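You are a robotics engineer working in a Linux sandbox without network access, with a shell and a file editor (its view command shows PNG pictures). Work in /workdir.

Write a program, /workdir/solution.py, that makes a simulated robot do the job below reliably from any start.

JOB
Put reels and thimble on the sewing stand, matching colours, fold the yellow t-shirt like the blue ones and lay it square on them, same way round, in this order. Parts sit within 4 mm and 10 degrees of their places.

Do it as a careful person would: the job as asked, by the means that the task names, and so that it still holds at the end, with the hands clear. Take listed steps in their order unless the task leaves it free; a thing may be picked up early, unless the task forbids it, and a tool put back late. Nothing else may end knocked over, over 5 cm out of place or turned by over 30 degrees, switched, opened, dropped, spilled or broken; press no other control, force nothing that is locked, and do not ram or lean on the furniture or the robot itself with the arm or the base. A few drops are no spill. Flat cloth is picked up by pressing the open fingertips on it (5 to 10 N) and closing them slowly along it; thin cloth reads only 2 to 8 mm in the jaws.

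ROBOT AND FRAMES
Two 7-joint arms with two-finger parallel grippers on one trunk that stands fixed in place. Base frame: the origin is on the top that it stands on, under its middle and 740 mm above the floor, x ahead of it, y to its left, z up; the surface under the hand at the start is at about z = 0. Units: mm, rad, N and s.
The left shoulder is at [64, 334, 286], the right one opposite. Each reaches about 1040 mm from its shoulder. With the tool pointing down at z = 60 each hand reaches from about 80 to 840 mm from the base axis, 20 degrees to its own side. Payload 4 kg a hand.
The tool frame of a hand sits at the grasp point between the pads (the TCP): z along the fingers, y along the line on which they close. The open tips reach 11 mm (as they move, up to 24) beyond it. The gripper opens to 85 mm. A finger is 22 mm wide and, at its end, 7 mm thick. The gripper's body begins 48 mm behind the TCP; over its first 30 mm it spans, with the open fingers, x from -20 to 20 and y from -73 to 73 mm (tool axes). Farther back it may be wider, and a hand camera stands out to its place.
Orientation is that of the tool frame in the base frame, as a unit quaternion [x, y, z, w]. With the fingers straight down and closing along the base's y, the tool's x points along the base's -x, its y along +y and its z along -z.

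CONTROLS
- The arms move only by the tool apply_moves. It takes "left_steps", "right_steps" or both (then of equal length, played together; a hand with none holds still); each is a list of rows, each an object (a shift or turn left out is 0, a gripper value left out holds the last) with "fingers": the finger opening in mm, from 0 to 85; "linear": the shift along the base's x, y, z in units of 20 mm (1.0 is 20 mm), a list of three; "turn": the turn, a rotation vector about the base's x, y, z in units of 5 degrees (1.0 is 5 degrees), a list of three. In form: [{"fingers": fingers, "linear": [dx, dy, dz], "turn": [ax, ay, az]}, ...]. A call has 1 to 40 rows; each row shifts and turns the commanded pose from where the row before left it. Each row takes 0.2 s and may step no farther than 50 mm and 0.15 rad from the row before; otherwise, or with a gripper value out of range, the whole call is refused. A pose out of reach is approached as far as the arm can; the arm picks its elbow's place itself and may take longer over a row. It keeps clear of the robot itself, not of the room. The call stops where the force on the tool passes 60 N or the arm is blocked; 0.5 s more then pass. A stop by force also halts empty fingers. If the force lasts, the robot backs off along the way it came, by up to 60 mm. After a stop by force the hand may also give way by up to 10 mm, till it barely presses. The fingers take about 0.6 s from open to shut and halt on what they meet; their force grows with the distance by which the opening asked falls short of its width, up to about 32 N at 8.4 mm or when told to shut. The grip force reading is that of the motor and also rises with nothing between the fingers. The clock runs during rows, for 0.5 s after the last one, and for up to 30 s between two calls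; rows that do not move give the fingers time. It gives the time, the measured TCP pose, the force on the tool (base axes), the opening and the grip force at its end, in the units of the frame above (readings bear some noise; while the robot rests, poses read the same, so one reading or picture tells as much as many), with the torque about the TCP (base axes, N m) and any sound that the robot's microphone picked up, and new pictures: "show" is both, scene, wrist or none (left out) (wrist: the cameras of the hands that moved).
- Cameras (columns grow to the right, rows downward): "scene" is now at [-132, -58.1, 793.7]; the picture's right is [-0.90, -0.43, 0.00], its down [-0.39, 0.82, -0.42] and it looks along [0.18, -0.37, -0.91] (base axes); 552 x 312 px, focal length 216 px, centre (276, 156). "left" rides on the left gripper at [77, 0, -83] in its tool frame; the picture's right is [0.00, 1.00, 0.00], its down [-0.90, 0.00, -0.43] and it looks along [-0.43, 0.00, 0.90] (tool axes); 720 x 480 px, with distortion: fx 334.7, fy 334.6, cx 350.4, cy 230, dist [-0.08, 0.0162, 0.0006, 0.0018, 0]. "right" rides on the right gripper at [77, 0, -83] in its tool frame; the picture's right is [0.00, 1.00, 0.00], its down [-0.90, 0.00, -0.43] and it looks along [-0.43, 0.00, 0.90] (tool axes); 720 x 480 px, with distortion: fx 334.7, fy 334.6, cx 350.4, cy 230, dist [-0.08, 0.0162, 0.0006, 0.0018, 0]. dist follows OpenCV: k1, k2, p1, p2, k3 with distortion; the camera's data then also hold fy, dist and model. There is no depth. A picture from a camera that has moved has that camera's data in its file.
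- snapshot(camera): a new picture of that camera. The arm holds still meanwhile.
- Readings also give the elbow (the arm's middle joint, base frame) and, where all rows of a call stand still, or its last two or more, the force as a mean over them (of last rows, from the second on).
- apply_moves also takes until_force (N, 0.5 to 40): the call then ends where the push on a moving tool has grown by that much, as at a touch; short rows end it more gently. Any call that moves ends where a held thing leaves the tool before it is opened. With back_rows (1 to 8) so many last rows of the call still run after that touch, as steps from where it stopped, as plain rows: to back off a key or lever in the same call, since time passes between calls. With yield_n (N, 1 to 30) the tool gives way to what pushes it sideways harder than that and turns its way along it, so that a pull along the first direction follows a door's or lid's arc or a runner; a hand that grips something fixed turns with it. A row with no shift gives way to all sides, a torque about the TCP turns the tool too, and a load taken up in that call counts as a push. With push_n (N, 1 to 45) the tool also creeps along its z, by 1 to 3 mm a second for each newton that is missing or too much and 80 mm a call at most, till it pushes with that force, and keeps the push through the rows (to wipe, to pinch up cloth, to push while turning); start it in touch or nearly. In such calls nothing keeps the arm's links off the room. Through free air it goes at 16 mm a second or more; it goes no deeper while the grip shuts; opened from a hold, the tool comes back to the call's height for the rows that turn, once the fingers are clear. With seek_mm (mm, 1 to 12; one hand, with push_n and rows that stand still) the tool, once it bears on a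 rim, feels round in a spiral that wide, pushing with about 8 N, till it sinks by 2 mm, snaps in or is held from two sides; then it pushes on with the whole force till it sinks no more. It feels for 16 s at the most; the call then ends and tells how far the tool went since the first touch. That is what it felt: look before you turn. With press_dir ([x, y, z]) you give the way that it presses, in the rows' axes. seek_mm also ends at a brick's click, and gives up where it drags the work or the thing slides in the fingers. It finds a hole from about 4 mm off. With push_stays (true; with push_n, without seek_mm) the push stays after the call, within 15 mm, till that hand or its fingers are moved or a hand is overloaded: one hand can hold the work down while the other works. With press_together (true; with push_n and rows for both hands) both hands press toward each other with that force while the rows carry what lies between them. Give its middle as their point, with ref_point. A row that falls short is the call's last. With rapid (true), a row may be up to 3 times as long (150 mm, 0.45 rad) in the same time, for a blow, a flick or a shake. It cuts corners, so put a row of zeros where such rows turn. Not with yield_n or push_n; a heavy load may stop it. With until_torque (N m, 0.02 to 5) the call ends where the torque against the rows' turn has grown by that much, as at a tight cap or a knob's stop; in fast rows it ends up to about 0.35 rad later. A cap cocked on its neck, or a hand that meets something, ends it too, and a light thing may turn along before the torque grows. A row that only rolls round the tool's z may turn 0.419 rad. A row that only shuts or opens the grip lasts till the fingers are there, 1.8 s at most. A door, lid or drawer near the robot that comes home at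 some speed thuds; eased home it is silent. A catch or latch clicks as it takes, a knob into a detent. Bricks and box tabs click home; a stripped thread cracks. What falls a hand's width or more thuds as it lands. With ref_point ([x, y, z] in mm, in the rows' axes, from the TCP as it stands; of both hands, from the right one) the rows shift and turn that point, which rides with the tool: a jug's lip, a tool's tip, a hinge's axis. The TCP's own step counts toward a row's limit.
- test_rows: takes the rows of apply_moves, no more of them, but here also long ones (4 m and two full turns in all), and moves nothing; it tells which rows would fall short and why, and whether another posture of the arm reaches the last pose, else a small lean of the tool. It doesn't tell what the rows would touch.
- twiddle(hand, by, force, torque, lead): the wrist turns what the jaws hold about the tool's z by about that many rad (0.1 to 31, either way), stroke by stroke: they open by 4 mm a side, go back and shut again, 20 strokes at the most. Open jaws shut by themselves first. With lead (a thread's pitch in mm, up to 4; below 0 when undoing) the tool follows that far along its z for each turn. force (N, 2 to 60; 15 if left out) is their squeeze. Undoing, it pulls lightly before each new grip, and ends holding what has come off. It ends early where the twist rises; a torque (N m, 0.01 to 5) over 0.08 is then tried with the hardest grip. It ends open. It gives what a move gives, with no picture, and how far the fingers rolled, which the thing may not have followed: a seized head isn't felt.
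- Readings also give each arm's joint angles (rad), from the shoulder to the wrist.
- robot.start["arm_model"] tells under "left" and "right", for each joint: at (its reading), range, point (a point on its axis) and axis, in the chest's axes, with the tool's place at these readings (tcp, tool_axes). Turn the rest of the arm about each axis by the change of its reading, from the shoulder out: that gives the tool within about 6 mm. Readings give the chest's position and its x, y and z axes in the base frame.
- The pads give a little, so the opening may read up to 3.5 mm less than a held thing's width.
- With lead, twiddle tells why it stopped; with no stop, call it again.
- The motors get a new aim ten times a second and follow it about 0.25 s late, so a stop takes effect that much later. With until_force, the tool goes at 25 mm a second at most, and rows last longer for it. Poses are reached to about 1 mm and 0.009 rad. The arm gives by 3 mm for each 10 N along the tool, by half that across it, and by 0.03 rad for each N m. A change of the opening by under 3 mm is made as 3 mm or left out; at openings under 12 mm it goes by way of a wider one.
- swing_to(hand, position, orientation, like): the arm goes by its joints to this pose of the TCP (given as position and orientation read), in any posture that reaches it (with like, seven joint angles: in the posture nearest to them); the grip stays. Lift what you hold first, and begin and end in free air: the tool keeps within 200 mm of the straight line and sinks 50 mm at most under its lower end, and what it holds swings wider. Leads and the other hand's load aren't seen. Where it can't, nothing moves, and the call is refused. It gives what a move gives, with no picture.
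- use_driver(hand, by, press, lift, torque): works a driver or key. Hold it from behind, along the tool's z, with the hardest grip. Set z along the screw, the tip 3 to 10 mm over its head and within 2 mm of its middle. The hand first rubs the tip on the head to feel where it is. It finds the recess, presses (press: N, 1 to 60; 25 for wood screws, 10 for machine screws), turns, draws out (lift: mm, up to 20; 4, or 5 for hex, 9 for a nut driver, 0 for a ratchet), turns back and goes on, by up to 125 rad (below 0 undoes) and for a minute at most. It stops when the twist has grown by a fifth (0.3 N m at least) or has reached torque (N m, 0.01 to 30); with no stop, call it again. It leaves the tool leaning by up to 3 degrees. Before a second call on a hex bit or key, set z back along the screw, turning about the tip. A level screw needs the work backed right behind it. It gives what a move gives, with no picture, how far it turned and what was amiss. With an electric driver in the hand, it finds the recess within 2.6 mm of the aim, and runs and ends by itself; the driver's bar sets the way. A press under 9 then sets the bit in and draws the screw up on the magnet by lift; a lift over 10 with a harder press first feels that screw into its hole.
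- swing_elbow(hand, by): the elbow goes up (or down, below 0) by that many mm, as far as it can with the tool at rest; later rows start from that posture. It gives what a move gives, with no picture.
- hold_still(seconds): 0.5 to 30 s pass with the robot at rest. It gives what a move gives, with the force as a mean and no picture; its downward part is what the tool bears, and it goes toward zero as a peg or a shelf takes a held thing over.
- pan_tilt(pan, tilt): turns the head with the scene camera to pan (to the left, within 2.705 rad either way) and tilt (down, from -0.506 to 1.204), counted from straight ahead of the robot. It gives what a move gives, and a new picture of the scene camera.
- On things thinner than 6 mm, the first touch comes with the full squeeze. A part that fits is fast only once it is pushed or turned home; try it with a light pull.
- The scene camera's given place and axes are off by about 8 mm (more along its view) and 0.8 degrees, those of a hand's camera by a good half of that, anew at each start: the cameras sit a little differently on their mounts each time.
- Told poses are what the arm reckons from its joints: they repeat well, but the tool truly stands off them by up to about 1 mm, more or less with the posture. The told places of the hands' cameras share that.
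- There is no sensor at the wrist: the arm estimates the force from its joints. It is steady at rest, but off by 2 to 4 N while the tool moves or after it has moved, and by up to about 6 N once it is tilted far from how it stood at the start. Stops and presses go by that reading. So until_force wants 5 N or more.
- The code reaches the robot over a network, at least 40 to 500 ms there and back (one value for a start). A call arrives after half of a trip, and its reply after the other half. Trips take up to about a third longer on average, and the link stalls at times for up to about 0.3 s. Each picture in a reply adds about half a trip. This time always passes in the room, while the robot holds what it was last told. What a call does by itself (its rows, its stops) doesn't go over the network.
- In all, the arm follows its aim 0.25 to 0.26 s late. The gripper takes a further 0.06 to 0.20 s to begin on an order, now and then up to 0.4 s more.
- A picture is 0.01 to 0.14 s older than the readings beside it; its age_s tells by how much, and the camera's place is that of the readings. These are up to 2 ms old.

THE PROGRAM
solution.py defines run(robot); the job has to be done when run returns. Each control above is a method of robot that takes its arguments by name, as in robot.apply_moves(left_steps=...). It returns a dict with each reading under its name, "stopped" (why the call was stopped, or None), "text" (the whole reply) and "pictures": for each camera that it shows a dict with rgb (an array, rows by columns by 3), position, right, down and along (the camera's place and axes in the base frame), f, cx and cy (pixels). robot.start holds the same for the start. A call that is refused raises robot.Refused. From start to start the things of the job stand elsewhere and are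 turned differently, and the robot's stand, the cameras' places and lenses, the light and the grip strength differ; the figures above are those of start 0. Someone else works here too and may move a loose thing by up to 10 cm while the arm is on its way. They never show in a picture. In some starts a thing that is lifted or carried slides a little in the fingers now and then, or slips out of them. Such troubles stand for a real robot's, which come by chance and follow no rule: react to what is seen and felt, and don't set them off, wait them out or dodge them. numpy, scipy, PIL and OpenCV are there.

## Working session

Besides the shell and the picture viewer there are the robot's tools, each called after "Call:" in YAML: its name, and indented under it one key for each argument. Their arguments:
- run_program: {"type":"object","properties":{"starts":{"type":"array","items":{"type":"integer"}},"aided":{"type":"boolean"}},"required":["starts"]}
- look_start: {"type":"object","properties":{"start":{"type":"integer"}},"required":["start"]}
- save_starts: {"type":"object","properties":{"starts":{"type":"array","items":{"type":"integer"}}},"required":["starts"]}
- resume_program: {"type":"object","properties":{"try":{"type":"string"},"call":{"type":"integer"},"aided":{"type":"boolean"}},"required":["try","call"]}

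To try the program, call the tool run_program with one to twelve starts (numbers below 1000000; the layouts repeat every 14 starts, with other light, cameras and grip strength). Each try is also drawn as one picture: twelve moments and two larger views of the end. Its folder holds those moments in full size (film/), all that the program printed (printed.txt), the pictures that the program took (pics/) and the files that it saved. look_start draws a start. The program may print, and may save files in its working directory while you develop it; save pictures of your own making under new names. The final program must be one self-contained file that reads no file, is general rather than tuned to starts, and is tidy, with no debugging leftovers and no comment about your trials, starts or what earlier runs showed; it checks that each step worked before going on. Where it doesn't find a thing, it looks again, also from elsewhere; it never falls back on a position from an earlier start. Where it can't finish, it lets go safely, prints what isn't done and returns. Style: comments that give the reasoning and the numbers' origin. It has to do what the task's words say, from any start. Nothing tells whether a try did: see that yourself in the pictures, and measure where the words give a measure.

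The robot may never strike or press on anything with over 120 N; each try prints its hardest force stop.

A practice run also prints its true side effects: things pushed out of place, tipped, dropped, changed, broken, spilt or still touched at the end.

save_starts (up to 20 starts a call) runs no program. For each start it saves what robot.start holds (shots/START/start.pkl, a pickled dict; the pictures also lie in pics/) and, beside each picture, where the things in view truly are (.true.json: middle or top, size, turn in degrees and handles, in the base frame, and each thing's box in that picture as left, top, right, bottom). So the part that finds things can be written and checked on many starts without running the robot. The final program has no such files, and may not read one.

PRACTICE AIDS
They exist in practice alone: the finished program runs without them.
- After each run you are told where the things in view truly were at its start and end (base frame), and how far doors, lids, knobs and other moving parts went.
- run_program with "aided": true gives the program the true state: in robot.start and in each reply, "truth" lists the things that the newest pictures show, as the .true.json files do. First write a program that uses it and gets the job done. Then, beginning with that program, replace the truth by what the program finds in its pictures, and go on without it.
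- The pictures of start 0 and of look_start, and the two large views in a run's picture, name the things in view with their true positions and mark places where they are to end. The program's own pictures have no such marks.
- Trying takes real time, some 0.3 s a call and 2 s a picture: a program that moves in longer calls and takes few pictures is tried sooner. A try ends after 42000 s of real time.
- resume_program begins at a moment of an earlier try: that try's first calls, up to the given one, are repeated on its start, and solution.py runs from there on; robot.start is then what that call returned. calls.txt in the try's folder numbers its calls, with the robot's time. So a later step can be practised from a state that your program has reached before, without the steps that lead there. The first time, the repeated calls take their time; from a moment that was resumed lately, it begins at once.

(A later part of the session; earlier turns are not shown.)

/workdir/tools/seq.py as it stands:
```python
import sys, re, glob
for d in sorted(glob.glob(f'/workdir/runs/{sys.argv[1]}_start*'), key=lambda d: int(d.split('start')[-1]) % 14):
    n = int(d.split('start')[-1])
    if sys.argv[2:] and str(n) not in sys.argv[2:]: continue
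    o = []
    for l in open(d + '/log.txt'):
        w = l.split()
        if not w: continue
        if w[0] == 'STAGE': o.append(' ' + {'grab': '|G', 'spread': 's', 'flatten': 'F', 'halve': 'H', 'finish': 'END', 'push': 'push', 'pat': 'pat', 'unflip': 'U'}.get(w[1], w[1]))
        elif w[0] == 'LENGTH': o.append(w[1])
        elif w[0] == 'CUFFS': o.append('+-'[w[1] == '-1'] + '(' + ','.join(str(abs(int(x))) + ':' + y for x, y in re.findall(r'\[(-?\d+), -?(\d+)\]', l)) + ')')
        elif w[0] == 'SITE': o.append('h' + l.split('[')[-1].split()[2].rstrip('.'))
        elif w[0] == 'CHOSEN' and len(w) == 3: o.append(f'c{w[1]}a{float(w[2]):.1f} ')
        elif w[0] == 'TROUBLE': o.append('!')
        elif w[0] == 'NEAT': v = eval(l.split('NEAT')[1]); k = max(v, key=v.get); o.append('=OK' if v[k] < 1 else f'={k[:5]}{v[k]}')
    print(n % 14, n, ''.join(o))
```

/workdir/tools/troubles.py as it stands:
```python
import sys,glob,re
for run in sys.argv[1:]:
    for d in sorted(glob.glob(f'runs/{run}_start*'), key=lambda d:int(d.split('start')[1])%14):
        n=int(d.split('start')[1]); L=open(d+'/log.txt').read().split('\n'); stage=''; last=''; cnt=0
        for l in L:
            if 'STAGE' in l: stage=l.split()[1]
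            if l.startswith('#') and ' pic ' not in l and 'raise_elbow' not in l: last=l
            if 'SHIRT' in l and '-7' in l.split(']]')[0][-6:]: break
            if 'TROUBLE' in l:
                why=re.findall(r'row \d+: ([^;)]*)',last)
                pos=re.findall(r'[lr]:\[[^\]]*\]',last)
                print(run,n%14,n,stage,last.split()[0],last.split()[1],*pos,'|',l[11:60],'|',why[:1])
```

```bash
cd /workdir && python3 tools/seq.py 027 | cut -c1-600 && python3 tools/troubles.py 027 | cut -c1-200 | head -60
```

```text
5 61  push |G s500h105 F-(190:66,165:14)c5.5a-0.7 441h25 H END=OK pat=size1.29 |G s558h105 F+(189:24,192:66) s382h105 |G s541h105 F-(184:65,185:47)c2.2a-0.4 422h25 H END=OK pat=OK push
5 75 !!! push |G s526h105 F-(174:41,143:47) s511h105 s495h105 s527h105 F-(225:127,178:68)c1.7a-0.5 476h25 H END=OK pat=OK push
6 202  |G s431h25 s482h25 H END=OK pat=OK |G s461h25 s473h25 s462h25 s441h25 s446h25 s555h25 F+(186:66,204:71) s548h25 F-(201:47,194:69)c0.4a0.6 452h25 H END! |G s482h25 H s
7 77  |G s517h68 F-(194:67,148:57)c0.8a-0.7 415h68 H END=OK pat=size1.05 |G s483h68 F+(193:69,146:79) s508h68 F-(184:67,187:66)c0.5a1.0 407h68 H END=OK pat=OK |G s526h68 F-(146:70,190:65)c0.4a0.8 378h25 H END=OK pat=OK push
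7 63  |G s475h105 s526h68 F-(194:71) s509h68 H! H! H! |G s446h105 s552h68 F+(187:47,181:65) s532h68 F-(188:62,197:66)c0.7a-0.6 465h68! |G s551h68 F+(192:67,145:86) s505h68 s558h68 F+(172:78,191:65) s487h68 H! H! |G s483h105 F-(189:66,164:68)c0.3a-1.3 385h68 H
8 92  |G s536h25 F+(165:35,196:66) s551h25 F-(189:69,174:76)c1.6a-0.8 403h25 H END=OK pat=OK |G s557h25 F-(195:68,184:71)c1.7a-0.7 405h25 H END=OK pat=size1.01 |G s546h25 F-(185:50,193:68)c1.0a0.7 482h25 s557h25 F-(198:61,187:68)c0.8a0.7 445h25 H END=OK pat
10 80  push |G s453h105 s547h105 F-(182:62) s512h105 H s494h105 F+(229:113,167:57) s543h105 F-(191:37,185:60)c2.5a0.4 441h25 H END=size1.49 |G s547h105 F+(192:66) s538h105 F-(189:40,238:106)c3.2a0.4 479h25 H END=OK pat=OK push
10 94  push |G s551h105 F-(190:66) s517h105! s543h105 F+(194:67,170:52) s507h105 s505h105 F+(189:69) s529h105 F-(194:152,152:38)c1.2a-0.8 442h25 |G s535h105 F-(197:67) s505h105 H END=OK pat pat=size1.19 push
11 81 ! |G s557h105 F+(192:63,144:49) s560h105 F-(187:36,192:64)c0.9a0.6 458h25 H F+(193:65,190:74)c0.8a0.5 462h25 H F+(189:59,168:54)c1.0a0.5 393h25 H F+(192:67,172:54)c1.0a0.5 420h25 H |G s557h105 F+(151:43) s510h105 F-(186:63,146:52)c1.7a-0.7 440h25 H END=OK pat=OK push
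11 95  |G s502h68 s554h105 F+(191:65,135:57) s552h105 F-(170:47,194:67)c0.8a0.7 423h25 H s545h105 F+(184:63,141:38) s490h68 s557h105 F-(143:41,189:71)c1.3a-0.6 364h25 H |G s484h68 H F-(180:58,193:63) s505h68 F-(148:23,180:81)c1.5a0.8 388h25 s
12 82  |G s531h25 s549h25 F+(163:54,187:70) s535h25 F-(185:64,181:66)c0.3a-0.3 422h25 H F+(172:65,181:63)c1.0a-0.7 385h25 H END=OK pat=OK |G s551h25 F+(191:67,186:61) s524h25 H s539h25 F+(177:74,189:70) s505h25 F-(188:65,184:62)c0.1a-0.3 419h25 H END=OK pat=size1.0 push
13 83  |G s497h25 s487h25 F+(196:67,167:78) s494h25 H END=OK pat=OK |G s520h25 H END=OK pat=OK |G s517h25 H END=OK pat=OK push
027 5 75  #23 let_go l:[210,-241,141] | the stand is not where it was | []
027 5 75  #70 let_go l:[295,-302,141] | the white part is not where it was | []
027 5 75  #70 let_go l:[295,-302,141] | there is no free way for the right hand | []
027 6 202 finish #340 take l:[245,-278,260] r:[560,-230,266] | stopped in row 10 (left hand): the arm was blocke | []
027 7 63 halve #140 overlook l:[478,169,381] r:[479,-110,381] | the shirt lies on something | []
027 7 63 halve #144 overlook l:[440,187,381] r:[439,-94,380] | the shirt lies on something | []
027 7 63 halve #148 overlook l:[441,185,380] r:[442,-94,380] | the shirt lies on something | []
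027 7 63 flatten #223 lay l:[368,426,163] r:[160,34,138] | stopped in row 9 (left hand): the force on the to | []
027 7 63 halve #307 overlook l:[445,186,380] r:[445,-94,380] | the shirt lies on something | []
027 7 63 halve #311 overlook l:[426,150,381] r:[426,-130,381] | the shirt lies on something | []
027 10 94 spread #150 approach l:[148,-46,167] | the left hand did not get where it should | ['the arm would meet the other arm']
027 11 81  #12 let_go r:[293,-545,141] | the red part is not where it was | []
```

```bash
cd /workdir && wc -l src/*.py && cat src/i_shirt.py
```

```text
   108 src/a_base.py
   395 src/b_motion.py
   233 src/c_camera.py
   288 src/d_find.py
   112 src/e_scene.py
   271 src/f_parts.py
   161 src/g_outline.py
   181 src/h_pair.py
   374 src/i_shirt.py
    24 src/y_run.py
    53 src/z_dev.py
  2200 total


# ---------------------------------------------------------------- folding

# Where the folds are pinched.  A pinch gathers up some cloth, so they lie a little off the blue shirts' sizes.
WAIST = 218.0       # from the hem
SIDE_FOLD = 86.0    # from the middle of the neck


class Folding:
    """Spreads the yellow shirt, folds its hem under, and folds its sides under while laying it on the pile.

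    Every stage is a pinch with both hands, a lift and a lay; what comes next is decided anew from pictures.
    """

    def __init__(self, scene):
        self.scene, self.body, self.pair = scene, scene.body, Pair(scene)
        self.brink = scene.table.edges[1, 0] + Table.RIM - 5   # where cloth begins to bend over the front edge
        self.spots, self.pile, self.home, self.lane = scene.cloth, None, None, None
        self.stale = 0      # grows with each stage and mishap since the shirt was last taken up as a heap
        self.leeway = 0

    # ---- looking

    def roughly(self, name):
        """Where the pile or the shirt is thought to be.  The note is used up: if it was wrong, the top is searched."""
        if name not in self.spots:
            self.scene.note_cloth(self.scene.survey())
        self.body.room.things.pop("shirt", None)
        if name not in self.spots:
            raise Trouble(f"the {name} is not to be seen")
        return at(self.spots.pop(name))

    def view_pile(self, spot, kind):
        """The top shirt's outline, at the height where its rounded sides are widest.  The yellow
        one stands highest at its lower edge, so the camera goes nearly over that edge."""
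        z, slant, sides = (PILE_HEIGHT + 14, 0.18, [self.pile[2] - np.pi / 2]) if kind == YELLOW else (PILE_HEIGHT - 4, 0, YAWS)
        return Patch([self.scene.look_at(at(spot, z), slant, 430, sides, (0.27, 0.27))], spot, kind, z)

    def find_pile(self, kind=BLUE):
        """Measures the pile's pose from the outline of its top shirt."""
        spot = self.roughly("pile")
        for _ in range(2):
            patch = self.view_pile(spot, kind)
            pose, score = patch.matches(lambda poses, slack: patch.fit(FOLDED, poses, slack), 14 if kind == YELLOW else 4)[0]
            log('   PILE', pose * (1, 1, 57.3), round(score, 2))
            if score > 0.3 and norm(at(patch.middle - spot)) < 50:
                return self.note_pile(pose)
            spot = patch.middle
        raise Trouble("the pile's outline is not clear")

    def note_pile(self, pose):
        spots = placed(combinations((-62, 0, 62), (-25, -78, -132, -185), [0]), pose)
        self.pile, self.spots["pile"] = pose, spots.mean(0)
        self.body.room.things["pile"] = [(x, y, 38, PILE_HEIGHT + 3) for x, y, _ in spots]

    def look(self):
        for _ in range(3):
            spot = self.roughly("shirt")
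            patch = Patch(self.scene.overlook(spot), spot, YELLOW, brink=self.brink)
            self.spots["shirt"] = patch.middle
            if norm(patch.middle - spot) < 70:
                break
        hanging = patch.rim[patch.rim[:, 0] > self.brink + 8]
        if len(hanging) > 40:
            outside = self.scene.look_at(vec(self.brink + Plan.BEND, hanging[:, 1].mean(), -40), 0.85, 330, [0])
            patch = Patch(patch.views + [outside], spot, YELLOW, brink=self.brink)
        return patch

    # ---- the pile

    def push(self, goal, kind):
        """Slides the pile till its middle is near a goal.  Two fingertips on the lower shirt's side keep it square."""
        body = self.body
        for _ in range(5):
            middle, axes = placed((0, -FOLD_LENGTH / 2, 0), self.pile), turn(UP, self.pile[2]).T[:2]
            ways = axes @ (goal - middle)
            k = np.abs(ways).argmax()
            length, along = abs(ways[k]), np.sign(ways[k]) * axes[k]
            if length < 28:
                return
            # The fingers lean so that they stay clear of a shirt on top; their corners are 10 mm ahead then.
            touch = middle - ((FOLD_HALF, FOLD_LENGTH / 2)[k] + 12) * along
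            keys = [Key(at(touch + d * along, z), leaning(bearing(along), 0.55), 85, (25, 2, 25), finger_reach(85), z > 20)
                    for d, z in ((-30, 130), (-30, 9), (length, 9), (length - 30, 9), (length - 30, 130))]
            body.room.things.pop("pile", None)
            cost, hand = min((sum(body.posture(h, key)[1] for key in keys), h) for h in HANDS)
            log('   PUSH', hand, round(length), along, [round(body.posture(hand, key)[1], 2) for key in keys])
            self.note_pile(self.pile)
            if cost > 2:
                return
            body.make_way(hand, keys)
            body.travel(hand, keys[0])
            del body.room.things["pile"]
            self.spots["pile"] = middle + length * along
            try:
                body.move({hand: keys[1:]}, step=14)
            finally:
                self.find_pile(kind)
        raise Trouble("the pile does not slide as it should")

    def prepare(self):
        """Finds the pile.  One that lies beyond an arm's foot is out of the other arm's reach (88 cm, with the
        fingers leaning by 45 degrees at its far side), so for the time of the work it is slid to the front of that foot."""
        self.find_pile()
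        if self.home is None:
            self.home = self.spots["pile"]
        near, far = sorted((at(arm.shoulder) for arm in self.body.arm.values()), key=lambda foot: norm(foot - self.home))
        if norm(far - self.home) > 880 or (abs(self.home[1]) > abs(near[1]) and self.home[0] < near[0] + 130):
            self.push(near + (190, 205 * np.sign(near[1]), 0), BLUE)
        self.find_lane()

    # ---- spreading

    def find_lane(self):
        """The middle of a strip of the top, along y, on which either hand can trail the shirt."""
        poses = self.scene.table.spots(20, margin=60)
        strip = placed(combinations((-90, 0, 90), np.linspace(-230, 230, 7), [30]), poses)
        gaps = np.minimum(self.body.room.gap(strip), self.scene.table.inside(strip))
        reach = self.pair.awkward(laid_out([Line(0, 0, 0, 0, 220), Line(0, 0, 0, 0, 0), Line(0, 0, 500, 0, -180)], poses))
        self.lane = poses[np.argmin(reach + ((np.maximum(50 - gaps, 0) / 50) ** 2).sum(1))]

    def free(self, points):
        """Whether cloth can be pinched there: on the flat of the top, with room for the fingers."""
        gap = self.body.room.gap
        return (self.scene.table.inside(points) > -8) & (gap(points) > 28) & (gap(points + 90 * UP) > 50)

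    def approach(self, spots, opening):
        """Brings a hand over the easiest of some (hand, spot); gives that hand and its grip."""
        body = self.body
        options = [(grip_cost(body, h, key) + 0.02 * norm(turn_between(body.axes(h), key.R)), h, key) for h, spot in spots
                   for key in [Key(spot, leaning(yaw), opening, LEVEL, BITE) for yaw in YAWS[::4]]]
        _, hand, key = cheapest(options)
        body.make_way(hand, [key])
        body.travel(hand, key._replace(p=at(key.p, 160)))
        return hand, key

    def grab(self, patch):
        """Takes the shirt anywhere, feeling for it, and from there by a corner."""
        body, spots = self.body, patch.inner(0)[::7]
        room = np.minimum(patch.depth(spots), 55) + 0.3 * np.minimum(body.room.gap(spots, "pile"), 130)
        spot = spots[np.argmax(room - 0.02 * norm(spots - self.lane) + np.minimum(self.scene.table.inside(spots), 0))]
        hand, key = self.approach([(h, at(spot, 50 if body.room.gap(spot) > 30 else 115)) for h in HANDS], 45)
        body.move({hand: key})
        body.shift({hand: -key.p[2] * UP}, step=5, until_force=12)
        body.grip([hand], 0)
        if not self.pair.holds(hand):
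            raise Trouble("the fingers shut on nothing")
        return self.trail(hand, 330)

    def in_lane(self, hand, way, others, ahead=50, fingers=85):
        """Waypoints over the lane for the hand that holds the shirt and for the other, from (toward its side, z)."""
        return {h: [Key(at(self.lane + x * X + SIDE[hand] * along * Y, z), DOWN, opening, LOOSE, BITE) for along, z in rows]
                for h, rows, x, opening in ((hand, way, 0, None), (OTHER[hand], others, ahead, fingers))}

    def trail(self, hand, length):
        """Lets the shirt hang from one hand and draws it along the lane; the other hand takes its far end."""
        body, other = self.body, OTHER[hand]
        self.spots["shirt"] = self.lane
        if body.position(hand)[2] < 200 and norm(at(body.position(hand) - self.lane) * (3, 1, 0)) > 330:
            body.move({hand: Key(at(body.position(hand), 260), None, None, LOOSE)})  # or it would sweep over other things
        body.move(self.in_lane(hand, [(40, max(length - 170, 240))], [(-200, 240)], 25, None))
        # It does no harm if the other arm's elbow stops the hand a little short of the highest point.
        body.play(body.rows(self.in_lane(hand, [(-200, length + 30)], [(-450, 330)])))
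        reply = body.move(self.in_lane(hand, [(40, length - 110), (270, 170)], [(-300, 280), (-120, 220)]), show="wrist")
        points = Patch([self.scene.eyes.view(other, reply["pictures"][other])], self.lane, YELLOW).inner(0)
        away = norm(points - at(body.position(hand))) * ((points - body.position(hand))[:, 1] * SIDE[hand] < 0)
        end = at(points[away > away.max() - 8].mean(0))
        inward = unit(at(body.position(hand) - end))
        self.pair.pinch({other: Key(end + 5 * inward, leaning(bearing(inward) - SIDE[hand] * np.pi / 2), 30, LEVEL, BITE)})
        return other

    def aloft(self, half):
        return Line(*self.lane[:2], 355, 0, half)

    def stretch(self):
        """Pulls the hands apart till the cloth between them is taut; gives its length."""
        self.body.shift({h: SIDE[h] * max(280 - self.pair.line().half, 1) * Y for h in HANDS}, step=4, until_force=6)
        log('   LENGTH', round(2 * self.pair.line().half))
        return 2 * self.pair.line().half

    def spread(self, hand):
        """From one corner, takes the farthest other one too and lays the shirt down between them.  That is mostly
        its diagonal, which shows collar and sleeves, or the line from cuff to cuff."""
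        self.pair.yaws = dict.fromkeys(HANDS, 0.0)
        self.trail(hand, 500)
        self.body.move(self.pair.keys([self.aloft(self.pair.line().half - 5)]))
        self.stretch()
        self.draw_in(cuffs=False)

    def spread_from(self, spots):
        hand, key = self.approach(spots, 30)
        self.pair.pinch({hand: key})
        self.spread(hand)

    def draw_in(self, cuffs):
        """Lays the stretched shirt down toward the robot."""
        pair, options = self.pair, []
        # Where the top is narrow, a hem may hang over its edge; collar and sleeves must not, so the rest is heaped.
        for height in (25, 68) if cuffs else (25, 68, 105):
            way = ((-400, 385) if cuffs else (-370, 345), (-275, 237), (0, height), (0, min(height, 68)))
            path = [Line(0, y, z, -np.pi / 2, pair.line().half - 12) for y, z in way]
            sites = (pair.sites(path, [(-350, 160, 0, 0.9), (-200, 160, 0, 0.9), (-135, 160, -10, 0), (10, 235, 25, 0)]) if cuffs
                     else pair.sites(path, [(height - 310, 140, 15, 0), (-60, 240, 10, 0), (10, 250, 10, 0)]))
            options += [(cost + height / 20, laid_out(path, site)) for cost, site in sites]
        best = (np.inf, None)
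        for cost, lines in sorted(options, key=lambda option: option[0]):
            best = cheapest([best, (cost + self.body.effort(pair.keys(lines[:3]), best[0] - cost), lines)])
        lines = best[1]
        log('   SITE', vec(*[o[0] for o in options]), round(best[0], 1), lines[-2])
        self.spots["shirt"] = at(0.38 * lines[0] + 0.62 * lines[-1])
        pair.lay(pair.sweep(pair.line(), lines[0]), lines)

    def flatten(self, patch, pose, face):
        """Hung from its sleeves and drawn in, the shirt lies flat; front up, if its right sleeve is in the right hand."""
        def sleeves(x, y):
            return {h: p for h in HANDS if (p := patch.on_sleeve(pose, (face * SIDE[h] * x, y), self.free)) is not None}

        # Held at the cuffs, the shoulders would flop over as far as the chest; so it is held halfway along the sleeves.
        pair, fold, grips, cuffs = self.pair, None, sleeves(212, -28), sleeves(290, -70)
        if not grips:
            raise Trouble("neither sleeve lies free")
        log('   CUFFS', face, {h: np.int_(seen_from(p, pose))[:2].tolist() for h, p in grips.items()})
        take = line_through(*grips.values()) if len(grips) == 2 else None
        if take and take.half > 145 and abs(take.angle) < 2.2:
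            cost, *fold = pair.plan([(vec(*take), np.array([self.aloft(take.half - 5)]))], patch.middle, 6 + 2 * self.stale, twist=0)
            log('   CHOSEN', round(cost, 1), round(take.angle, 2))
        if not fold:
            # The arms would have to cross.  Hung from the tip of one sleeve, though, the shirt offers its other side.
            reach = {h: norm(p - at(pose)) for h, p in cuffs.items()}
            return self.spread_from([(h, p) for h, p in cuffs.items() if reach[h] > max(reach.values()) - 20])
        pair.yaws = fold[0]
        pair.take(take, 30)
        self.body.move(pair.keys(pair.route(take, patch.middle, fold[2][0])))
        return self.draw_in(cuffs=True) if self.stretch() > 320 else self.spread("left")

    # ---- folding

    def fold(self, middle, yaws, take, lines, **how):
        self.pair.yaws = yaws
        self.pair.take(Line(*take), **how)
        self.spots["shirt"] = at(0.33 * lines[0] + 0.67 * lines[-1])
        self.pair.lay(self.pair.route(take, middle, lines[0]), lines)

    def halve(self, pose, corners):
        """Lifts the flat shirt across its middle and lays it down with the hem half under the collar half."""
        order = 1 if np.sin(pose[2]) < 0 else -1
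        take = laid_out([line_through(*(corners + WAIST * Y)[::order])], pose)[0]
        # Hem and neck touch down together, and are drawn on by 3 cm so that they lie straight.
        way = ((WAIST + 44, WAIST + 14), (WAIST - 25, WAIST - 40), (0, 22))
        path = [Line(0, y, z, order * np.pi / 2, take[4] - 2) for y, z in way]
        middle, best = placed((0, WAIST, 0), pose), (np.inf,)
        shape = [(-12, 160, 20, 0), (60, 215, 10, 0), (180, 175, 0, 0), (WAIST, 100, 0, 0)]
        for cost, site in sorted(self.pair.sites(path, shape), key=lambda option: option[0]):
            lines = laid_out(path, site)
            if abs(site[1]) < 160:
                # Wrists keep 30 cm from their shoulders; between the arms' feet they meet unless they lean ahead.
                lines[:, 5] = np.clip(1.1 - lines[:, 0] / 300, 0, 0.85)
            effort, *fold = self.pair.plan([(take, lines)], middle, best[0] - cost)
            if fold:
                neck = vec(*placed((0, FOLD_LENGTH, 0), site)[:2], site[2])
                after = self.plan_sides(neck, lambda x: -FOLD_LENGTH, best[0] - cost - effort)[0]
                best = cheapest([best, (cost + effort + after, fold)])
                log('   OPTION', site * (1, 1, 57.3), vec(cost, effort, after))
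        log('   CHOSEN', round(best[0], 1), vec(*best[1][0].values()), best[1][2][-1][[0, 1, 3]])
        self.fold(middle, *best[1], opening=30)

    def plan_sides(self, pose, bottom_at, bound=np.inf):
        """A plan to lift the halved shirt along the line of one side fold and lay it on the pile, both sides under."""
        # The hanging side lands on the pile and is laid out as far as its other edge; from there the hands
        # come back over it.  (x, z) of that way, where x points to the pinched side:
        way = [(145, 360), (85, 272), (-33, 258), (-102, 187), (-46, 135), (13, 78), (53, 52), (71, 22)]
        folds = []
        for side, order in combinations((1, -1), (1, -1)):
            bottom = bottom_at(side * SIDE_FOLD)
            target = vec(*placed((0, -(bottom + FOLD_LENGTH) / 2 + 3, 0), self.pile)[:2], self.pile[2])

            def line(x, z):
                return line_through(*[vec(side * x, y, z) for y in (min(-34, 383 + 2 * bottom), bottom + 16)][::int(order)])

            lines = laid_out([line(x, PILE_HEIGHT + z) for x, z in way], target)
            lines[:-1, 4] -= 2
            folds.append((laid_out([line(SIDE_FOLD, 0)], pose)[0], lines))
        return self.pair.plan(folds, placed((0, -110, 0), pose), bound)

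    def finish(self, patch, pose):
        cost, *fold = self.plan_sides(pose, lambda x: patch.span(pose, [x])[1][0])
        log('   CHOSEN', round(cost, 1), vec(*fold[0].values()), fold[1][[0, 1, 3]], fold[2][-1][[0, 1, 3]])
        # The hand at the shoulder has to catch the hem under it too; two layers read up to 3.6 mm, four more.
        shoulder = min(HANDS, key=lambda h: norm(ends(fold[1], h) - at(pose)))
        self.fold(placed((0, -110, 0), pose), *fold, opening=46, press=3.5, least={shoulder: 3.8})

    def pat(self):
        """Presses the springy side folds flat with the open fingertips."""
        body, spots = self.body, placed(combinations((-66, 66), (-150, -60), [PILE_HEIGHT + 63]), self.pile)
        options = [[Key(spot, leaning(self.pile[2] + yaw), 60, LEVEL, finger_reach(60)) for spot in spots] for yaw in (0, np.pi)]
        _, hand, keys = cheapest((sum(grip_cost(body, h, key) for key in keys), h, keys) for h in HANDS for keys in options)
        body.make_way(hand, keys)
        body.travel(hand, keys[0]._replace(p=keys[0].p + 50 * UP))
        for key in keys:
            body.move({hand: key})
            body.shift({hand: -66 * UP}, step=5, until_force=12)
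            body.shift({hand: (key.p - body.position(hand, key.reach))[2] * UP}, step=22)

    # ---- the whole

    def neat(self, leeway):
        """Whether the shirt lies on the pile as asked."""
        patch = self.body.persist(lambda: self.view_pile(placed((0, -FOLD_LENGTH / 2, 0), self.pile), YELLOW))
        self.spots["shirt"], flaws = patch.middle, patch.flaws(self.pile)
        log('   NEAT', {k: round(float(v), 2) for k, v in flaws.items()})
        return max(flaws.values()) < 1 + leeway

    def advance(self):
        """Takes the shirt one stage on from how it lies; tells whether it is done."""
        if self.lane is None:
            self.prepare()
        patch = self.look()
        self.stale += 1
        if self.stale > 9 or patch.area < 55000:    # a heap; the halved shirt covers 75000 square mm
            self.stale = 0
            self.spread(self.grab(patch))
            return False
        if (pose := patch.halved()) is not None:
            self.find_pile()
            self.finish(patch, pose)
            # With each fold, a little more of the margin for measuring is given up, down to the job's own limits.
            self.stale, self.leeway = 9, min(self.leeway + 0.05, 0.25)
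            if not self.neat(self.leeway + 0.2):    # patting mends that much
                return False
            self.body.persist(self.pat)
            return self.neat(self.leeway)
        pose, face = patch.collar()
        if face >= 0 and (waist := patch.waist()):
            self.halve(*waist)
        elif face:
            self.flatten(patch, pose, face)
        else:
            self.spread_from([(h, patch.cuff(self.free)) for h in HANDS])
        return False

    def put_down(self):
        """Lowers the shirt, if it hangs, onto the lane and lets go.  Only one hand keeps it, so it cannot be torn,
        and that hand first lifts it by its whole length, so that no part of it stays over an edge."""
        body = self.body
        keeps = sorted((h for h in HANDS if self.pair.holds(h) and body.position(h)[2] > 80), key=lambda h: h in body.jammed)[:1]
        with suppress(Trouble):
            body.grip([h for h in HANDS if h not in keeps], 30)
            for hand in keeps:
                self.spots["shirt"] = self.lane
                body.jammed.discard(hand)   # mostly it is free once the other arm has gone
                body.persist(lambda: body.move(self.in_lane(hand, [(0, 520), (150, 70)], [(-330, 300)] * 2)))
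        with suppress(Trouble):
            self.pair.let_go(HANDS)

    def run(self):
        """Tells whether the shirt ends folded on the pile."""
        for _ in range(60):     # from a heap to a finished fold it takes about seven stages
            try:
                self.body.unjam()
                if self.advance():
                    return True
            except Trouble as trouble:
                log('   TROUBLE', trouble)
                self.stale += 2
                self.put_down()
        return False

    def restore(self, covered):
        """Slides the pile back to where it was found; tells whether it is there, within the 5 cm that the job allows."""
        if self.home is None:
            return True
        self.body.persist(lambda: self.push(self.home, YELLOW if covered else BLUE))
        return norm(placed((0, -FOLD_LENGTH / 2, 0), self.pile) - self.home) < 50
```

```bash
cd /workdir && cat src/h_pair.py src/g_outline.py src/y_run.py
```

```text
# ---------------------------------------------------------------- cloth in two hands

# Both hands, as the ends of a line: they are `half` mm to either side of (x, y, z) and face along
# `angle`, with the wrists leaning ahead by `lean` and the left hand `rise` mm above the middle.
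Line = namedtuple("Line", "x y z angle half lean rise", defaults=(0, 0))
LEVEL = (25, 1, 3)      # firmness that keeps both fingertips equally high
LOOSE = (1, 1, 3)


def ends(lines, hand):
    x, y, z, angle, half, _, rise = np.moveaxis(np.asarray(lines, float), -1, 0)
    return np.stack([x, y, z], -1) + SIDE[hand] * np.stack([-half * np.sin(angle), half * np.cos(angle), rise], -1)


def line_through(left, right):
    across = (left - right) / 2
    return Line(*(left + right) / 2, wrap(bearing(across) - np.pi / 2), norm(across[:2]), 0, across[2])


def laid_out(lines, poses):
    """Lines that are given in a shirt's frame, for the shirt at one pose or at many."""
    lines, poses = np.asarray(lines, float), np.asarray(poses, float)
    result = lines + np.zeros(poses.shape[:-1] + (1, 1))
    result[..., :3], result[..., 3] = placed(lines[:, :3], poses), wrap(lines[:, 3] + poses[..., 2:])
    return result


class Pair:
    """Pinches cloth and carries it in both hands."""

    def __init__(self, scene):
        self.body, self.table = scene.body, scene.table
        self.yaws = dict.fromkeys(HANDS, 0.0)   # where each hand's camera is, counted from the line's angle

    def line(self):
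        return line_through(*(self.body.position(h, BITE) for h in HANDS))

    def holds(self, hand):
        return 0.6 < self.body.opening(hand) < 22

    def keys(self, lines, yaws=None, opening=None):
        """Waypoints for carrying cloth or, with an opening, for pinching it."""
        ways = {h: [] for h in HANDS}
        for line in lines:
            # Aloft, hands that are one behind the other lean to their own sides, so that the forearms do not cross.
            ahead = unit(sum(unit(at(line) - at(arm.shoulder)) for arm in self.body.arm.values()))
            spread = max(85 - line[4] * toward(line[3]) @ ahead, 0) / 310 * np.clip(line[2] / 150 - 0.7, 0, 1)
            for h, yaw in (yaws or self.yaws).items():
                R = turn(ahead, -SIDE[h] * spread) @ turn(UP, line[3]) @ turn(Y, line[5]) @ leaning(yaw)
                ways[h].append(Key(ends(line, h), R, opening, LEVEL if opening else LOOSE, BITE, bool(opening)))
        return ways

    def cleared(self, line, room):
        """The line moved ahead till the hands have that room from their shoulders, and the cloth 11 cm less from mast and feet."""
        line, posts = vec(*line), np.array(self.body.room.fixed)[:, None, :2]
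        while (norm(np.linspace(ends(line, "left"), ends(line, "right"), 7)[:, :2] - posts).min() < room - 110
               or any(norm(at(ends(line, h) - arm.shoulder)) < room for h, arm in self.body.arm.items())):
            line[0] += 10
        return line

    def sweep(self, first, last):
        """Lines from one to another, bowed out so that hands and hanging cloth pass in front of mast and feet."""
        first, last = vec(*first), vec(*last)
        count = int(max(abs(last[3] - first[3]) / 0.5, norm(last[:2] - first[:2]) / 110)) + 1
        return [self.cleared(line, 300) for line in np.linspace(first, last, count + 1)[1:-1]] + [last]

    # ---- planning

    def awkward(self, lines):
        """A quick measure of how hard some lines are to reach, good enough to rank thousands of sites."""
        cost = (np.maximum(np.abs(lines[..., 1]) - 300, 0) / 130) ** 2  # far aside, the next stage is out of reach
        for hand, arm in self.body.arm.items():
            points = ends(lines, hand)
            near, far = norm(points[..., :2] - arm.shoulder[:2]), norm(points + 150 * UP - arm.shoulder)
            cost += (np.maximum(290 - near, 0) / 120) ** 4 + (np.maximum(far - 700, 0) / 230) ** 4
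            cost += (np.maximum(80 - self.body.room.gap(points + 90 * UP), 0) / 30) ** 2
            cost += (np.maximum(35 - self.body.room.gap(points), 0) / 10) ** 2
            cost += (np.maximum(130 - points[..., 0], 0) / 30) ** 2  # in front of mast and feet
            cost += 6 * sum(norm(points - p) < 50 for p in self.body.missed[hand])
        return cost.sum(-1)

    def sites(self, path, shape):
        """For each of a few directions, the best place at which to lay cloth along a path, as (cost, pose).
        The rows of `shape` give, for some y of the path's frame: the cloth's half width, by how much it may
        overlap other things, and which share of an overhang at the front edge is forgiven."""
        along, *columns = np.transpose(shape)
        across, ys = combinations(np.linspace(-1, 1, 9), np.linspace(along[0], along[-1], 6)).T
        halves, spares, droop = (np.interp(ys, along, column) for column in columns)
        cloth = np.stack([across * halves, ys, 0 * ys], 1)
        # Sagging cloth may brush the pile, but not what could tip; the stretched edge would drag anything along.
        down = np.linspace(path[0], path[-1], 5)
        *swept, taut = np.linspace(ends(down, "left"), ends(down, "right"), 9, axis=1)
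        swept = np.array(swept)[:, ::2] * [(1, 1, sag) for sag in (0.7, 0.3, 0.15, 0.3, 0.7)]
        floor, gap = Plan([], self.table.middle, 900, cell=10.0, z=10.0), self.body.room.gap
        free = np.float32(np.minimum(gap(floor.points), self.table.inside(floor.points) + self.table.RIM))
        for angle in np.linspace(-0.7, 0.7, 7):
            poses = self.table.spots(15, [angle - path[-1].angle], margin=-10)
            poses = poses[poses[:, 0] > 100]
            points = placed(cloth, poses)
            points[..., 0] -= droop * np.maximum(points[..., 0] - self.table.edges[1, 0], 0)
            gaps = sample(free, floor.cells(points)) + spares
            costs = ((np.maximum(20 - gaps, 0) / 15) ** 2 + (np.maximum(80 - gaps, 0) / 200) ** 2).sum(1)
            costs += ((np.maximum(30 - gap(placed(swept, poses), "pile"), 0) / 12) ** 2).sum((1, 2))
            costs += 15 * (gap(placed(taut, poses)).min(1) < 12)
            costs += self.awkward(laid_out([*path, 0.75 * down[-1] + 0.25 * down[-2]], poses))
            yield costs.min(), poses[costs.argmin()]

    def route(self, take, middle, start):
        """Lines that peel cloth up toward its middle and carry it, hanging, to where its laying starts."""
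        take, start = Line(*take), Line(*start)
        x, y = (middle[:2] + take[:2]) / 2
        # With one hand behind the other, the near one would rise into the other's forearm: they turn aside.
        inward = abs(np.sin(take.angle)) * (np.clip(y, -200, 200) - y)
        top = start._replace(x=max(x, take.x), y=y + inward, z=start.z + 25, angle=np.clip(take.angle, -1, 1))
        low, top = self.cleared(top._replace(x=x, y=y + inward / 2, z=take.z + 130), 170), self.cleared(top, 230)
        return [low, top, *self.sweep(top, start)]

    def plan(self, folds, middle, bound=np.inf, twist=np.pi / 2):
        """The easiest way to make one of some folds, each a line to pinch and lines to lay: (cost, yaws, *fold).
        The fingers close at the angle `twist` to the line."""
        options = []
        for take, lay in folds:
            for yaws in combinations(*[(twist, twist - np.pi)] * 2):
                yaws = dict(zip(HANDS, yaws))
                grips, keys = self.keys([take], yaws, 30), self.keys([*self.route(take, middle, lay[0]), *lay[1::2]], yaws)
                ways = {h: grips[h] + keys[h] for h in HANDS}
                options.append((self.body.effort(grips), ways, yaws, take, lay))
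        best = (bound,)
        for _, ways, *fold in sorted(options, key=lambda option: option[0]):
            best = cheapest([best, (self.body.effort(ways, best[0]), *fold)])
        return best

    # ---- moving

    def pinch(self, grips, press=0.5, least=None):
        """Sets the open fingertips on cloth that lies at each key's height, and shuts them.  Their lowest corner
        aims `press` mm under that height; the arm gives 1 mm to 3 N.  A hand may have a `least` width to catch."""
        body, hands = self.body, list(grips)
        for heights, deeper in (((110, 40), press), ((40,), press + 2)):
            body.move({h: [grips[h]._replace(p=grips[h].p + z * UP) for z in heights] for h in hands})
            rows = {}
            for h in hands:
                depth = body.position(h, TIP - deeper)[2] - 11 * abs(body.axes(h)[2, 0]) - grips[h].p[2]
                rises = [-0.4 * depth] * 2 + [-0.1 * depth] * 2 + [0.05] * 6 + [5] * 2
                rows[h] = [{"linear": [0, 0, float(rise) / 20], "fingers": grips[h].fingers * (k < 5)} for k, rise in enumerate(rises)]
            body.play(rows)
            hands = [h for h in hands if not self.holds(h) or body.opening(h) < (least or {}).get(h, 1.8)]
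            if not hands:
                return
        if not all(self.holds(h) for h in grips):
            self.let_go(grips)
            raise Trouble("the fingers shut on nothing")

    def take(self, line, opening, **how):
        """Pinches with both hands at the ends of a line."""
        if min(self.body.room.gap(ends(line, h)) for h in HANDS) < 10:
            raise Trouble("the shirt lies on something")
        here, grips = self.line(), {h: keys[0] for h, keys in self.keys([line], opening=opening).items()}
        way = self.sweep(here._replace(half=max(here.half, 150)), line._replace(z=line.z + 200, half=max(line.half, 150)))
        self.body.move({h: [key._replace(p=ends(over, h), firm=LOOSE) for over in way[len(way) // 2 - 1:]]
                        for h, key in grips.items()})
        self.pinch(grips, **how)

    def lay(self, route, lines):
        """Carries the cloth along a route and lays it down."""
        self.body.move(self.keys(route))
        PEEK('hang')
        self.body.move(self.keys(lines[1:]), step=28)
        PEEK('laid')
        self.let_go(HANDS)
        here = self.line()
        if abs(here.angle) > 0.8:
            # One behind the other, neither hand could leave by itself.
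            way = self.sweep(here._replace(z=200, half=max(here.half, 120)), Line(max(here.x, 300), here.y, 300, 0, 150))
            self.body.move({h: [Key(ends(line, h), DOWN, None, LOOSE, BITE) for line in way[len(way) // 2 - 1:]] for h in HANDS})

    def let_go(self, hands, opening=30):
        self.body.grip(hands, opening)
        self.body.shift({h: 30 * UP - 50 * self.body.axes(h)[:, 2] for h in hands}, step=28)


# ---------------------------------------------------------------- seeing the shirts

# A shirt's frame has its origin at the back of the neck, x across and y toward the collar.
# All sizes are measured in pictures.  Outlines run clockwise.
SHIRT_LENGTH, SHIRT_HALF = 405.0, 158.0     # from the neck to the hem, and to the side
FOLD_LENGTH, FOLD_HALF = 201.0, 89.0        # the same for a folded blue shirt


def mirrored(*half):
    """An outline from the points on its side of positive x."""
    half = np.array([at(p) for p in half])
    return np.vstack([half[::-1] * (-1, 1, 1), half])


COLLAR = mirrored((0.5, 1), (30, 4), (52, 11), (62, 2), (FOLD_HALF, -10))
FOLDED = np.vstack([COLLAR, -mirrored((FOLD_HALF, FOLD_LENGTH), (FOLD_HALF, 25))])
SLEEVE = np.array([at(p) for p in ((FOLD_HALF, -10), (150, -37), (252, -96), (202, -176), (165, -169), (167, -240))])


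class Patch:
    """The largest piece of cloth of one colour, as it looks from above."""

    def __init__(self, views, middle, kind, z=4.0, brink=np.inf):
        self.views, self.plan = views, Plan(views, middle, 400, z=z, brink=brink)
        mask = self.plan.patch(self.plan.kinds & kind > 0)
        self.area = mask.sum() * self.plan.cell ** 2
        if self.area < 4000:
            raise Trouble("a shirt is not to be seen")
        cells = np.where(mask, ndimage.distance_transform_edt(mask) - 0.5, 0.5 - ndimage.distance_transform_edt(~mask))
        self.depths = np.float32(cells * self.plan.cell)
        self.rim = self.plan.contour(mask)
        self.middle = (self.rim.min(0) + self.rim.max(0)) / 2

    def depth(self, points):
        """How far inside the outline points are."""
        return sample(self.depths, self.plan.cells(points))

    def inner(self, depth):
        return self.plan.points[self.depths > depth]

    def fit(self, corners, poses, slack):
        """Which share of an edge lies within about `slack` mm of the outline, and runs along it."""
        points, along = outline(corners, 7, closed=False)
        inner, outer = (self.depth(placed(points + d * np.cross(along, UP), poses)) for d in (3, -3))
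        return (np.exp(-((inner + outer) / 2 / slack) ** 2) * np.clip((inner - outer) / 6, 0, 1) ** 2).mean(-1)

    def matches(self, score, slack, yaws=(0, 2 * np.pi)):
        """The frames, with their origins on the outline, that score best, and their scores; the best comes first."""
        poses = np.array([(*p[:2], yaw) for p in self.rim[::len(self.rim) // 300 + 1] for yaw in np.arange(*yaws, 0.08)])
        seeds = peaks(poses, score(poses, 1.8 * slack), -1, 25)[:6]
        return sorted((climb(lambda trials: score(trials, slack), seed, (7, 7, 0.08)) for seed in seeds), key=lambda fit: -fit[1])

    def collar(self, yaws=(0, 2 * np.pi)):
        """The shirt's frame, and the face that shows there: 1 is the front, -1 the back, 0 no collar."""
        def score(poses, slack):
            # The collar's ends stand out like two horns, which chance edges lack.
            horns = (self.depth(placed(mirrored((51, 5)), poses)).min(-1)
                     - self.depth(placed(mirrored((15, 5), (69, 5)), poses)).max(-1))
            sleeves = [[self.fit((edge * (side, 1, 1))[::side], poses, 2.2 * slack)
                        for edge in (SLEEVE[:3], SLEEVE[2:4], SLEEVE[3:])] for side in (1, -1)]
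            return self.fit(COLLAR, poses, slack) + 0.05 * np.clip(horns, -2, 6) + np.cbrt(np.prod(sleeves, 1)).max(0)

        fits = self.matches(score, 4, yaws)
        lines = [self.neckline(pose)[0] if value > 0.55 else 0 for pose, value in fits]
        log('   COLLAR', *[f'{p * (1, 1, 57.3)} {v:.2f} {n:.3f};' for (p, v), n in zip(fits, lines) if v > 0.55 or v == fits[0][1]])
        if max(lines) > 0.025:
            return fits[np.argmax(lines)][0], 1
        # Chance edges score up to 0.86.
        return fits[0][0], int(fits[0][1] > 0.87) * (1 if lines[0] > 0.009 else -1)

    def neckline(self, pose, play=6):
        """How dark the best U-shaped line under the neck is (0.04 on a smooth front, 0.004 at most on the back),
        and the x of its middle, which is looked for within `play` mm."""
        points = placed(np.dstack([*np.meshgrid(np.arange(-100, 101), np.arange(20, -91, -1)), np.full((111, 201), self.plan.z)]), pose)
        view, = nearest_views(self.views, points.mean((0, 1)))
        light = cv2.GaussianBlur(sample(view.colour, view.project(points))[..., 2], (0, 0), 1.0)
        sag, skew, half, power = combinations(np.arange(42, 68, 1.5), np.arange(-12, 13, 3), (57, 61, 65), (2.2, 2.7, 3.3)).T[..., None]
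        t = np.linspace(-0.88, 0.88, 45)
        curves = np.stack([100 + t * half + skew * (1 - t * t), 20 + sag * (1 - np.abs(t) ** power)], -1)
        across = unit(np.gradient(curves, axis=1))[..., ::-1] * (-4, 4)

        def darkness(lines):
            valley = np.minimum(sample(light, lines + across), sample(light, lines - across)) - sample(light, lines)
            return np.clip(valley, -0.06, 0.06).mean(1).max()

        return max((darkness(curves + (x, 0)), x) for x in np.arange(-play, play + 1, 1.5))

    def span(self, pose, xs):
        """The y of the upper and of the lower edge at each x of a shirt's frame."""
        ys = np.arange(450.0, -450, -1)
        inside = self.depth(placed(combinations(xs, ys, [0]).reshape(len(xs), -1, 3), pose)) > 0
        return ys[inside.argmax(1)], ys[-1 - inside[:, ::-1].argmax(1)]

    def edging(self):
        """Points just inside the outline, where a pinch catches the edge."""
        return self.plan.points[np.abs(self.depths - 9.5) < 1.5] * (1, 1, 0)

    def on_sleeve(self, pose, aim, free):
        """The free point of a sleeve's edge next to an aim in the shirt's frame; None if there is none beyond the shoulder."""
        points = self.edging()
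        x, y, _ = seen_from(points, pose).T
        ways = np.where((np.sign(aim[0]) * x > 135) & (y > -190) & free(points), np.hypot(x - aim[0], y - aim[1]), np.inf)
        return points[ways.argmin()] if np.isfinite(ways).any() else None

    def cuff(self, free):
        """A guess at a cuff: a sharp corner 7 to 14 cm from a notch like the armpit.  Laid down, sleeves point ahead."""
        def filled(spots, blur):
            return sample(cv2.GaussianBlur(np.float32(self.depths > 0), (0, 0), blur / self.plan.cell), self.plan.cells(spots))

        points, rim = self.edging(), self.rim[::3]
        notch = (filled(rim, 20) * (np.abs(norm(points[:, None] - rim) - 105) < 35)).max(1)
        return points[np.argmax(notch - 2 * filled(points, 55) + points[:, 0] / 2000 + 5 * free(points))]

    def far_end(self, length):
        """The frame of the body's end that faces away from the robot, from so much of both sides, and its score."""
        edge = -mirrored((SHIRT_HALF, 0), (SHIRT_HALF, -length))
        return self.matches(lambda *trial: np.cbrt(np.prod([self.fit(edge[k:k + 2], *trial) for k in range(3)], 0)), 9, (0.7, 2.5))[0]

    def waist(self):
        """If the body lies flat: the hem's frame, and in it the hem's two ends, set 20 mm in."""
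        pose, value = self.far_end(180)
        log('   HEM', pose * (1, 1, 57.3), round(value, 2), self.area)
        if value < 0.55 or self.depth(placed(combinations((-115, 0, 115), (25, 120, 215, 302), [0]), pose)).min() < 0:
            return None
        spots = []
        for side in (-1, 1):
            hem, edge = self.depth(placed([[(side * 130, 12, 0)] * 5, [(side * 140, y, 0) for y in range(150, 200, 10)]], pose))
            spots.append((side * (140 + np.median(edge) - 20), 12 - hem[0], 0))
        return pose, np.array(spots)

    def halved(self):
        """The shirt's frame, if it lies front up with a straight fold at the right length from the neck."""
        xs, (pose, value) = np.arange(-120, 121, 10), self.far_end(30)
        slope, offset = np.polyfit(xs, self.span(pose, xs)[1], 1)
        pose = vec(*placed((0, offset, 0), pose)[:2], pose[2] + slope)
        tops, fold = self.span(pose, xs)
        length = tops[np.abs(xs) < 25].min()
        if np.abs(fold).max() > 10 or not 190 < length < 223:
            log('   HALVED', round(value, 2), length, np.abs(fold).max())
            return None
        # The hem may peep out a little beyond the neck.
        darkness, x = max(self.neckline(vec(*placed((0, length - peep, 0), pose)[:2], pose[2]), 24) for peep in (0, 8))
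        log('   HALVED', round(value, 2), length, np.abs(fold).max(), round(darkness, 3), x)
        return vec(*placed((x, length, 0), pose)[:2], pose[2]) if darkness * value > 0.016 else None

    def flaws(self, pile):
        """By how much the outline misses each rule for a neat fold on the pile, as a share of what is allowed."""
        rim = seen_from(self.rim, pile)[:, :2]
        off = rim - rim.mean(0)
        edges = np.array([[np.median(rim[sign * off[:, k] > np.abs(off[:, 1 - k]), k]) for k in (0, 1)] for sign in (-1, 1)])
        errors = edges - ((-FOLD_HALF, -FOLD_LENGTH), (FOLD_HALF, 2))
        necks = placed(combinations([edges[:, 0].mean()], edges[1, 1] + (-16, -8, 0), [0]), pile)
        lines = [self.neckline(vec(*neck[:2], pile[2]), 15)[0] for neck in necks]
        log('   EDGES', errors.ravel(), np.abs(edges - (rim.min(0), rim.max(0))).ravel(), np.array(lines) * 1000)
        # The job allows 25 mm and, for what sticks out, 15 mm; a fifth is kept for the error of measuring.
        return {"edges": np.abs(errors).max() / 20, "size": np.abs(errors[1] - errors[0] - 5).max() / 16,
                "sticking out": np.abs(edges - (rim.min(0), rim.max(0) - (0, 10))).max() / 12,
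                "corners": (1 - self.area / np.prod(edges[1] - edges[0])) / 0.07, "collar": 0.018 / max(*lines, 1e-3),
                "pile moved": np.count_nonzero(self.plan.kinds[self.depths < -12] == BLUE) * self.plan.cell ** 2 / 2800}


# ---------------------------------------------------------------- the job

def run(robot):
    scene = Scene(robot)
    parts, folded, restored = [*THREADS, "thimble"], False, True
    try:
        sewing = Sewing(scene, scene.body.persist(scene.explore))
        parts = sewing.run()
        if sewing.stand:
            scene.body.room.things["stand"] = [(*sewing.stand.middle[:2], 72, 80)]  # cloth keeps a wider berth than fingers
        folding = Folding(scene)
        folded, restored = folding.run(), False
        restored = folding.restore(folded)
        parts = sewing.run(doubt=True)  # the shirt may have brushed the stand
    except Trouble as trouble:
        print("Stopped:", trouble)
    if parts:
        print("Not on the stand:", ", ".join(name if name == "thimble" else name + " reel" for name in parts))
    if not folded:
        print("The yellow t-shirt does not lie folded on the pile.")
    if not restored:
        print("The pile is not back where it was.")
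```

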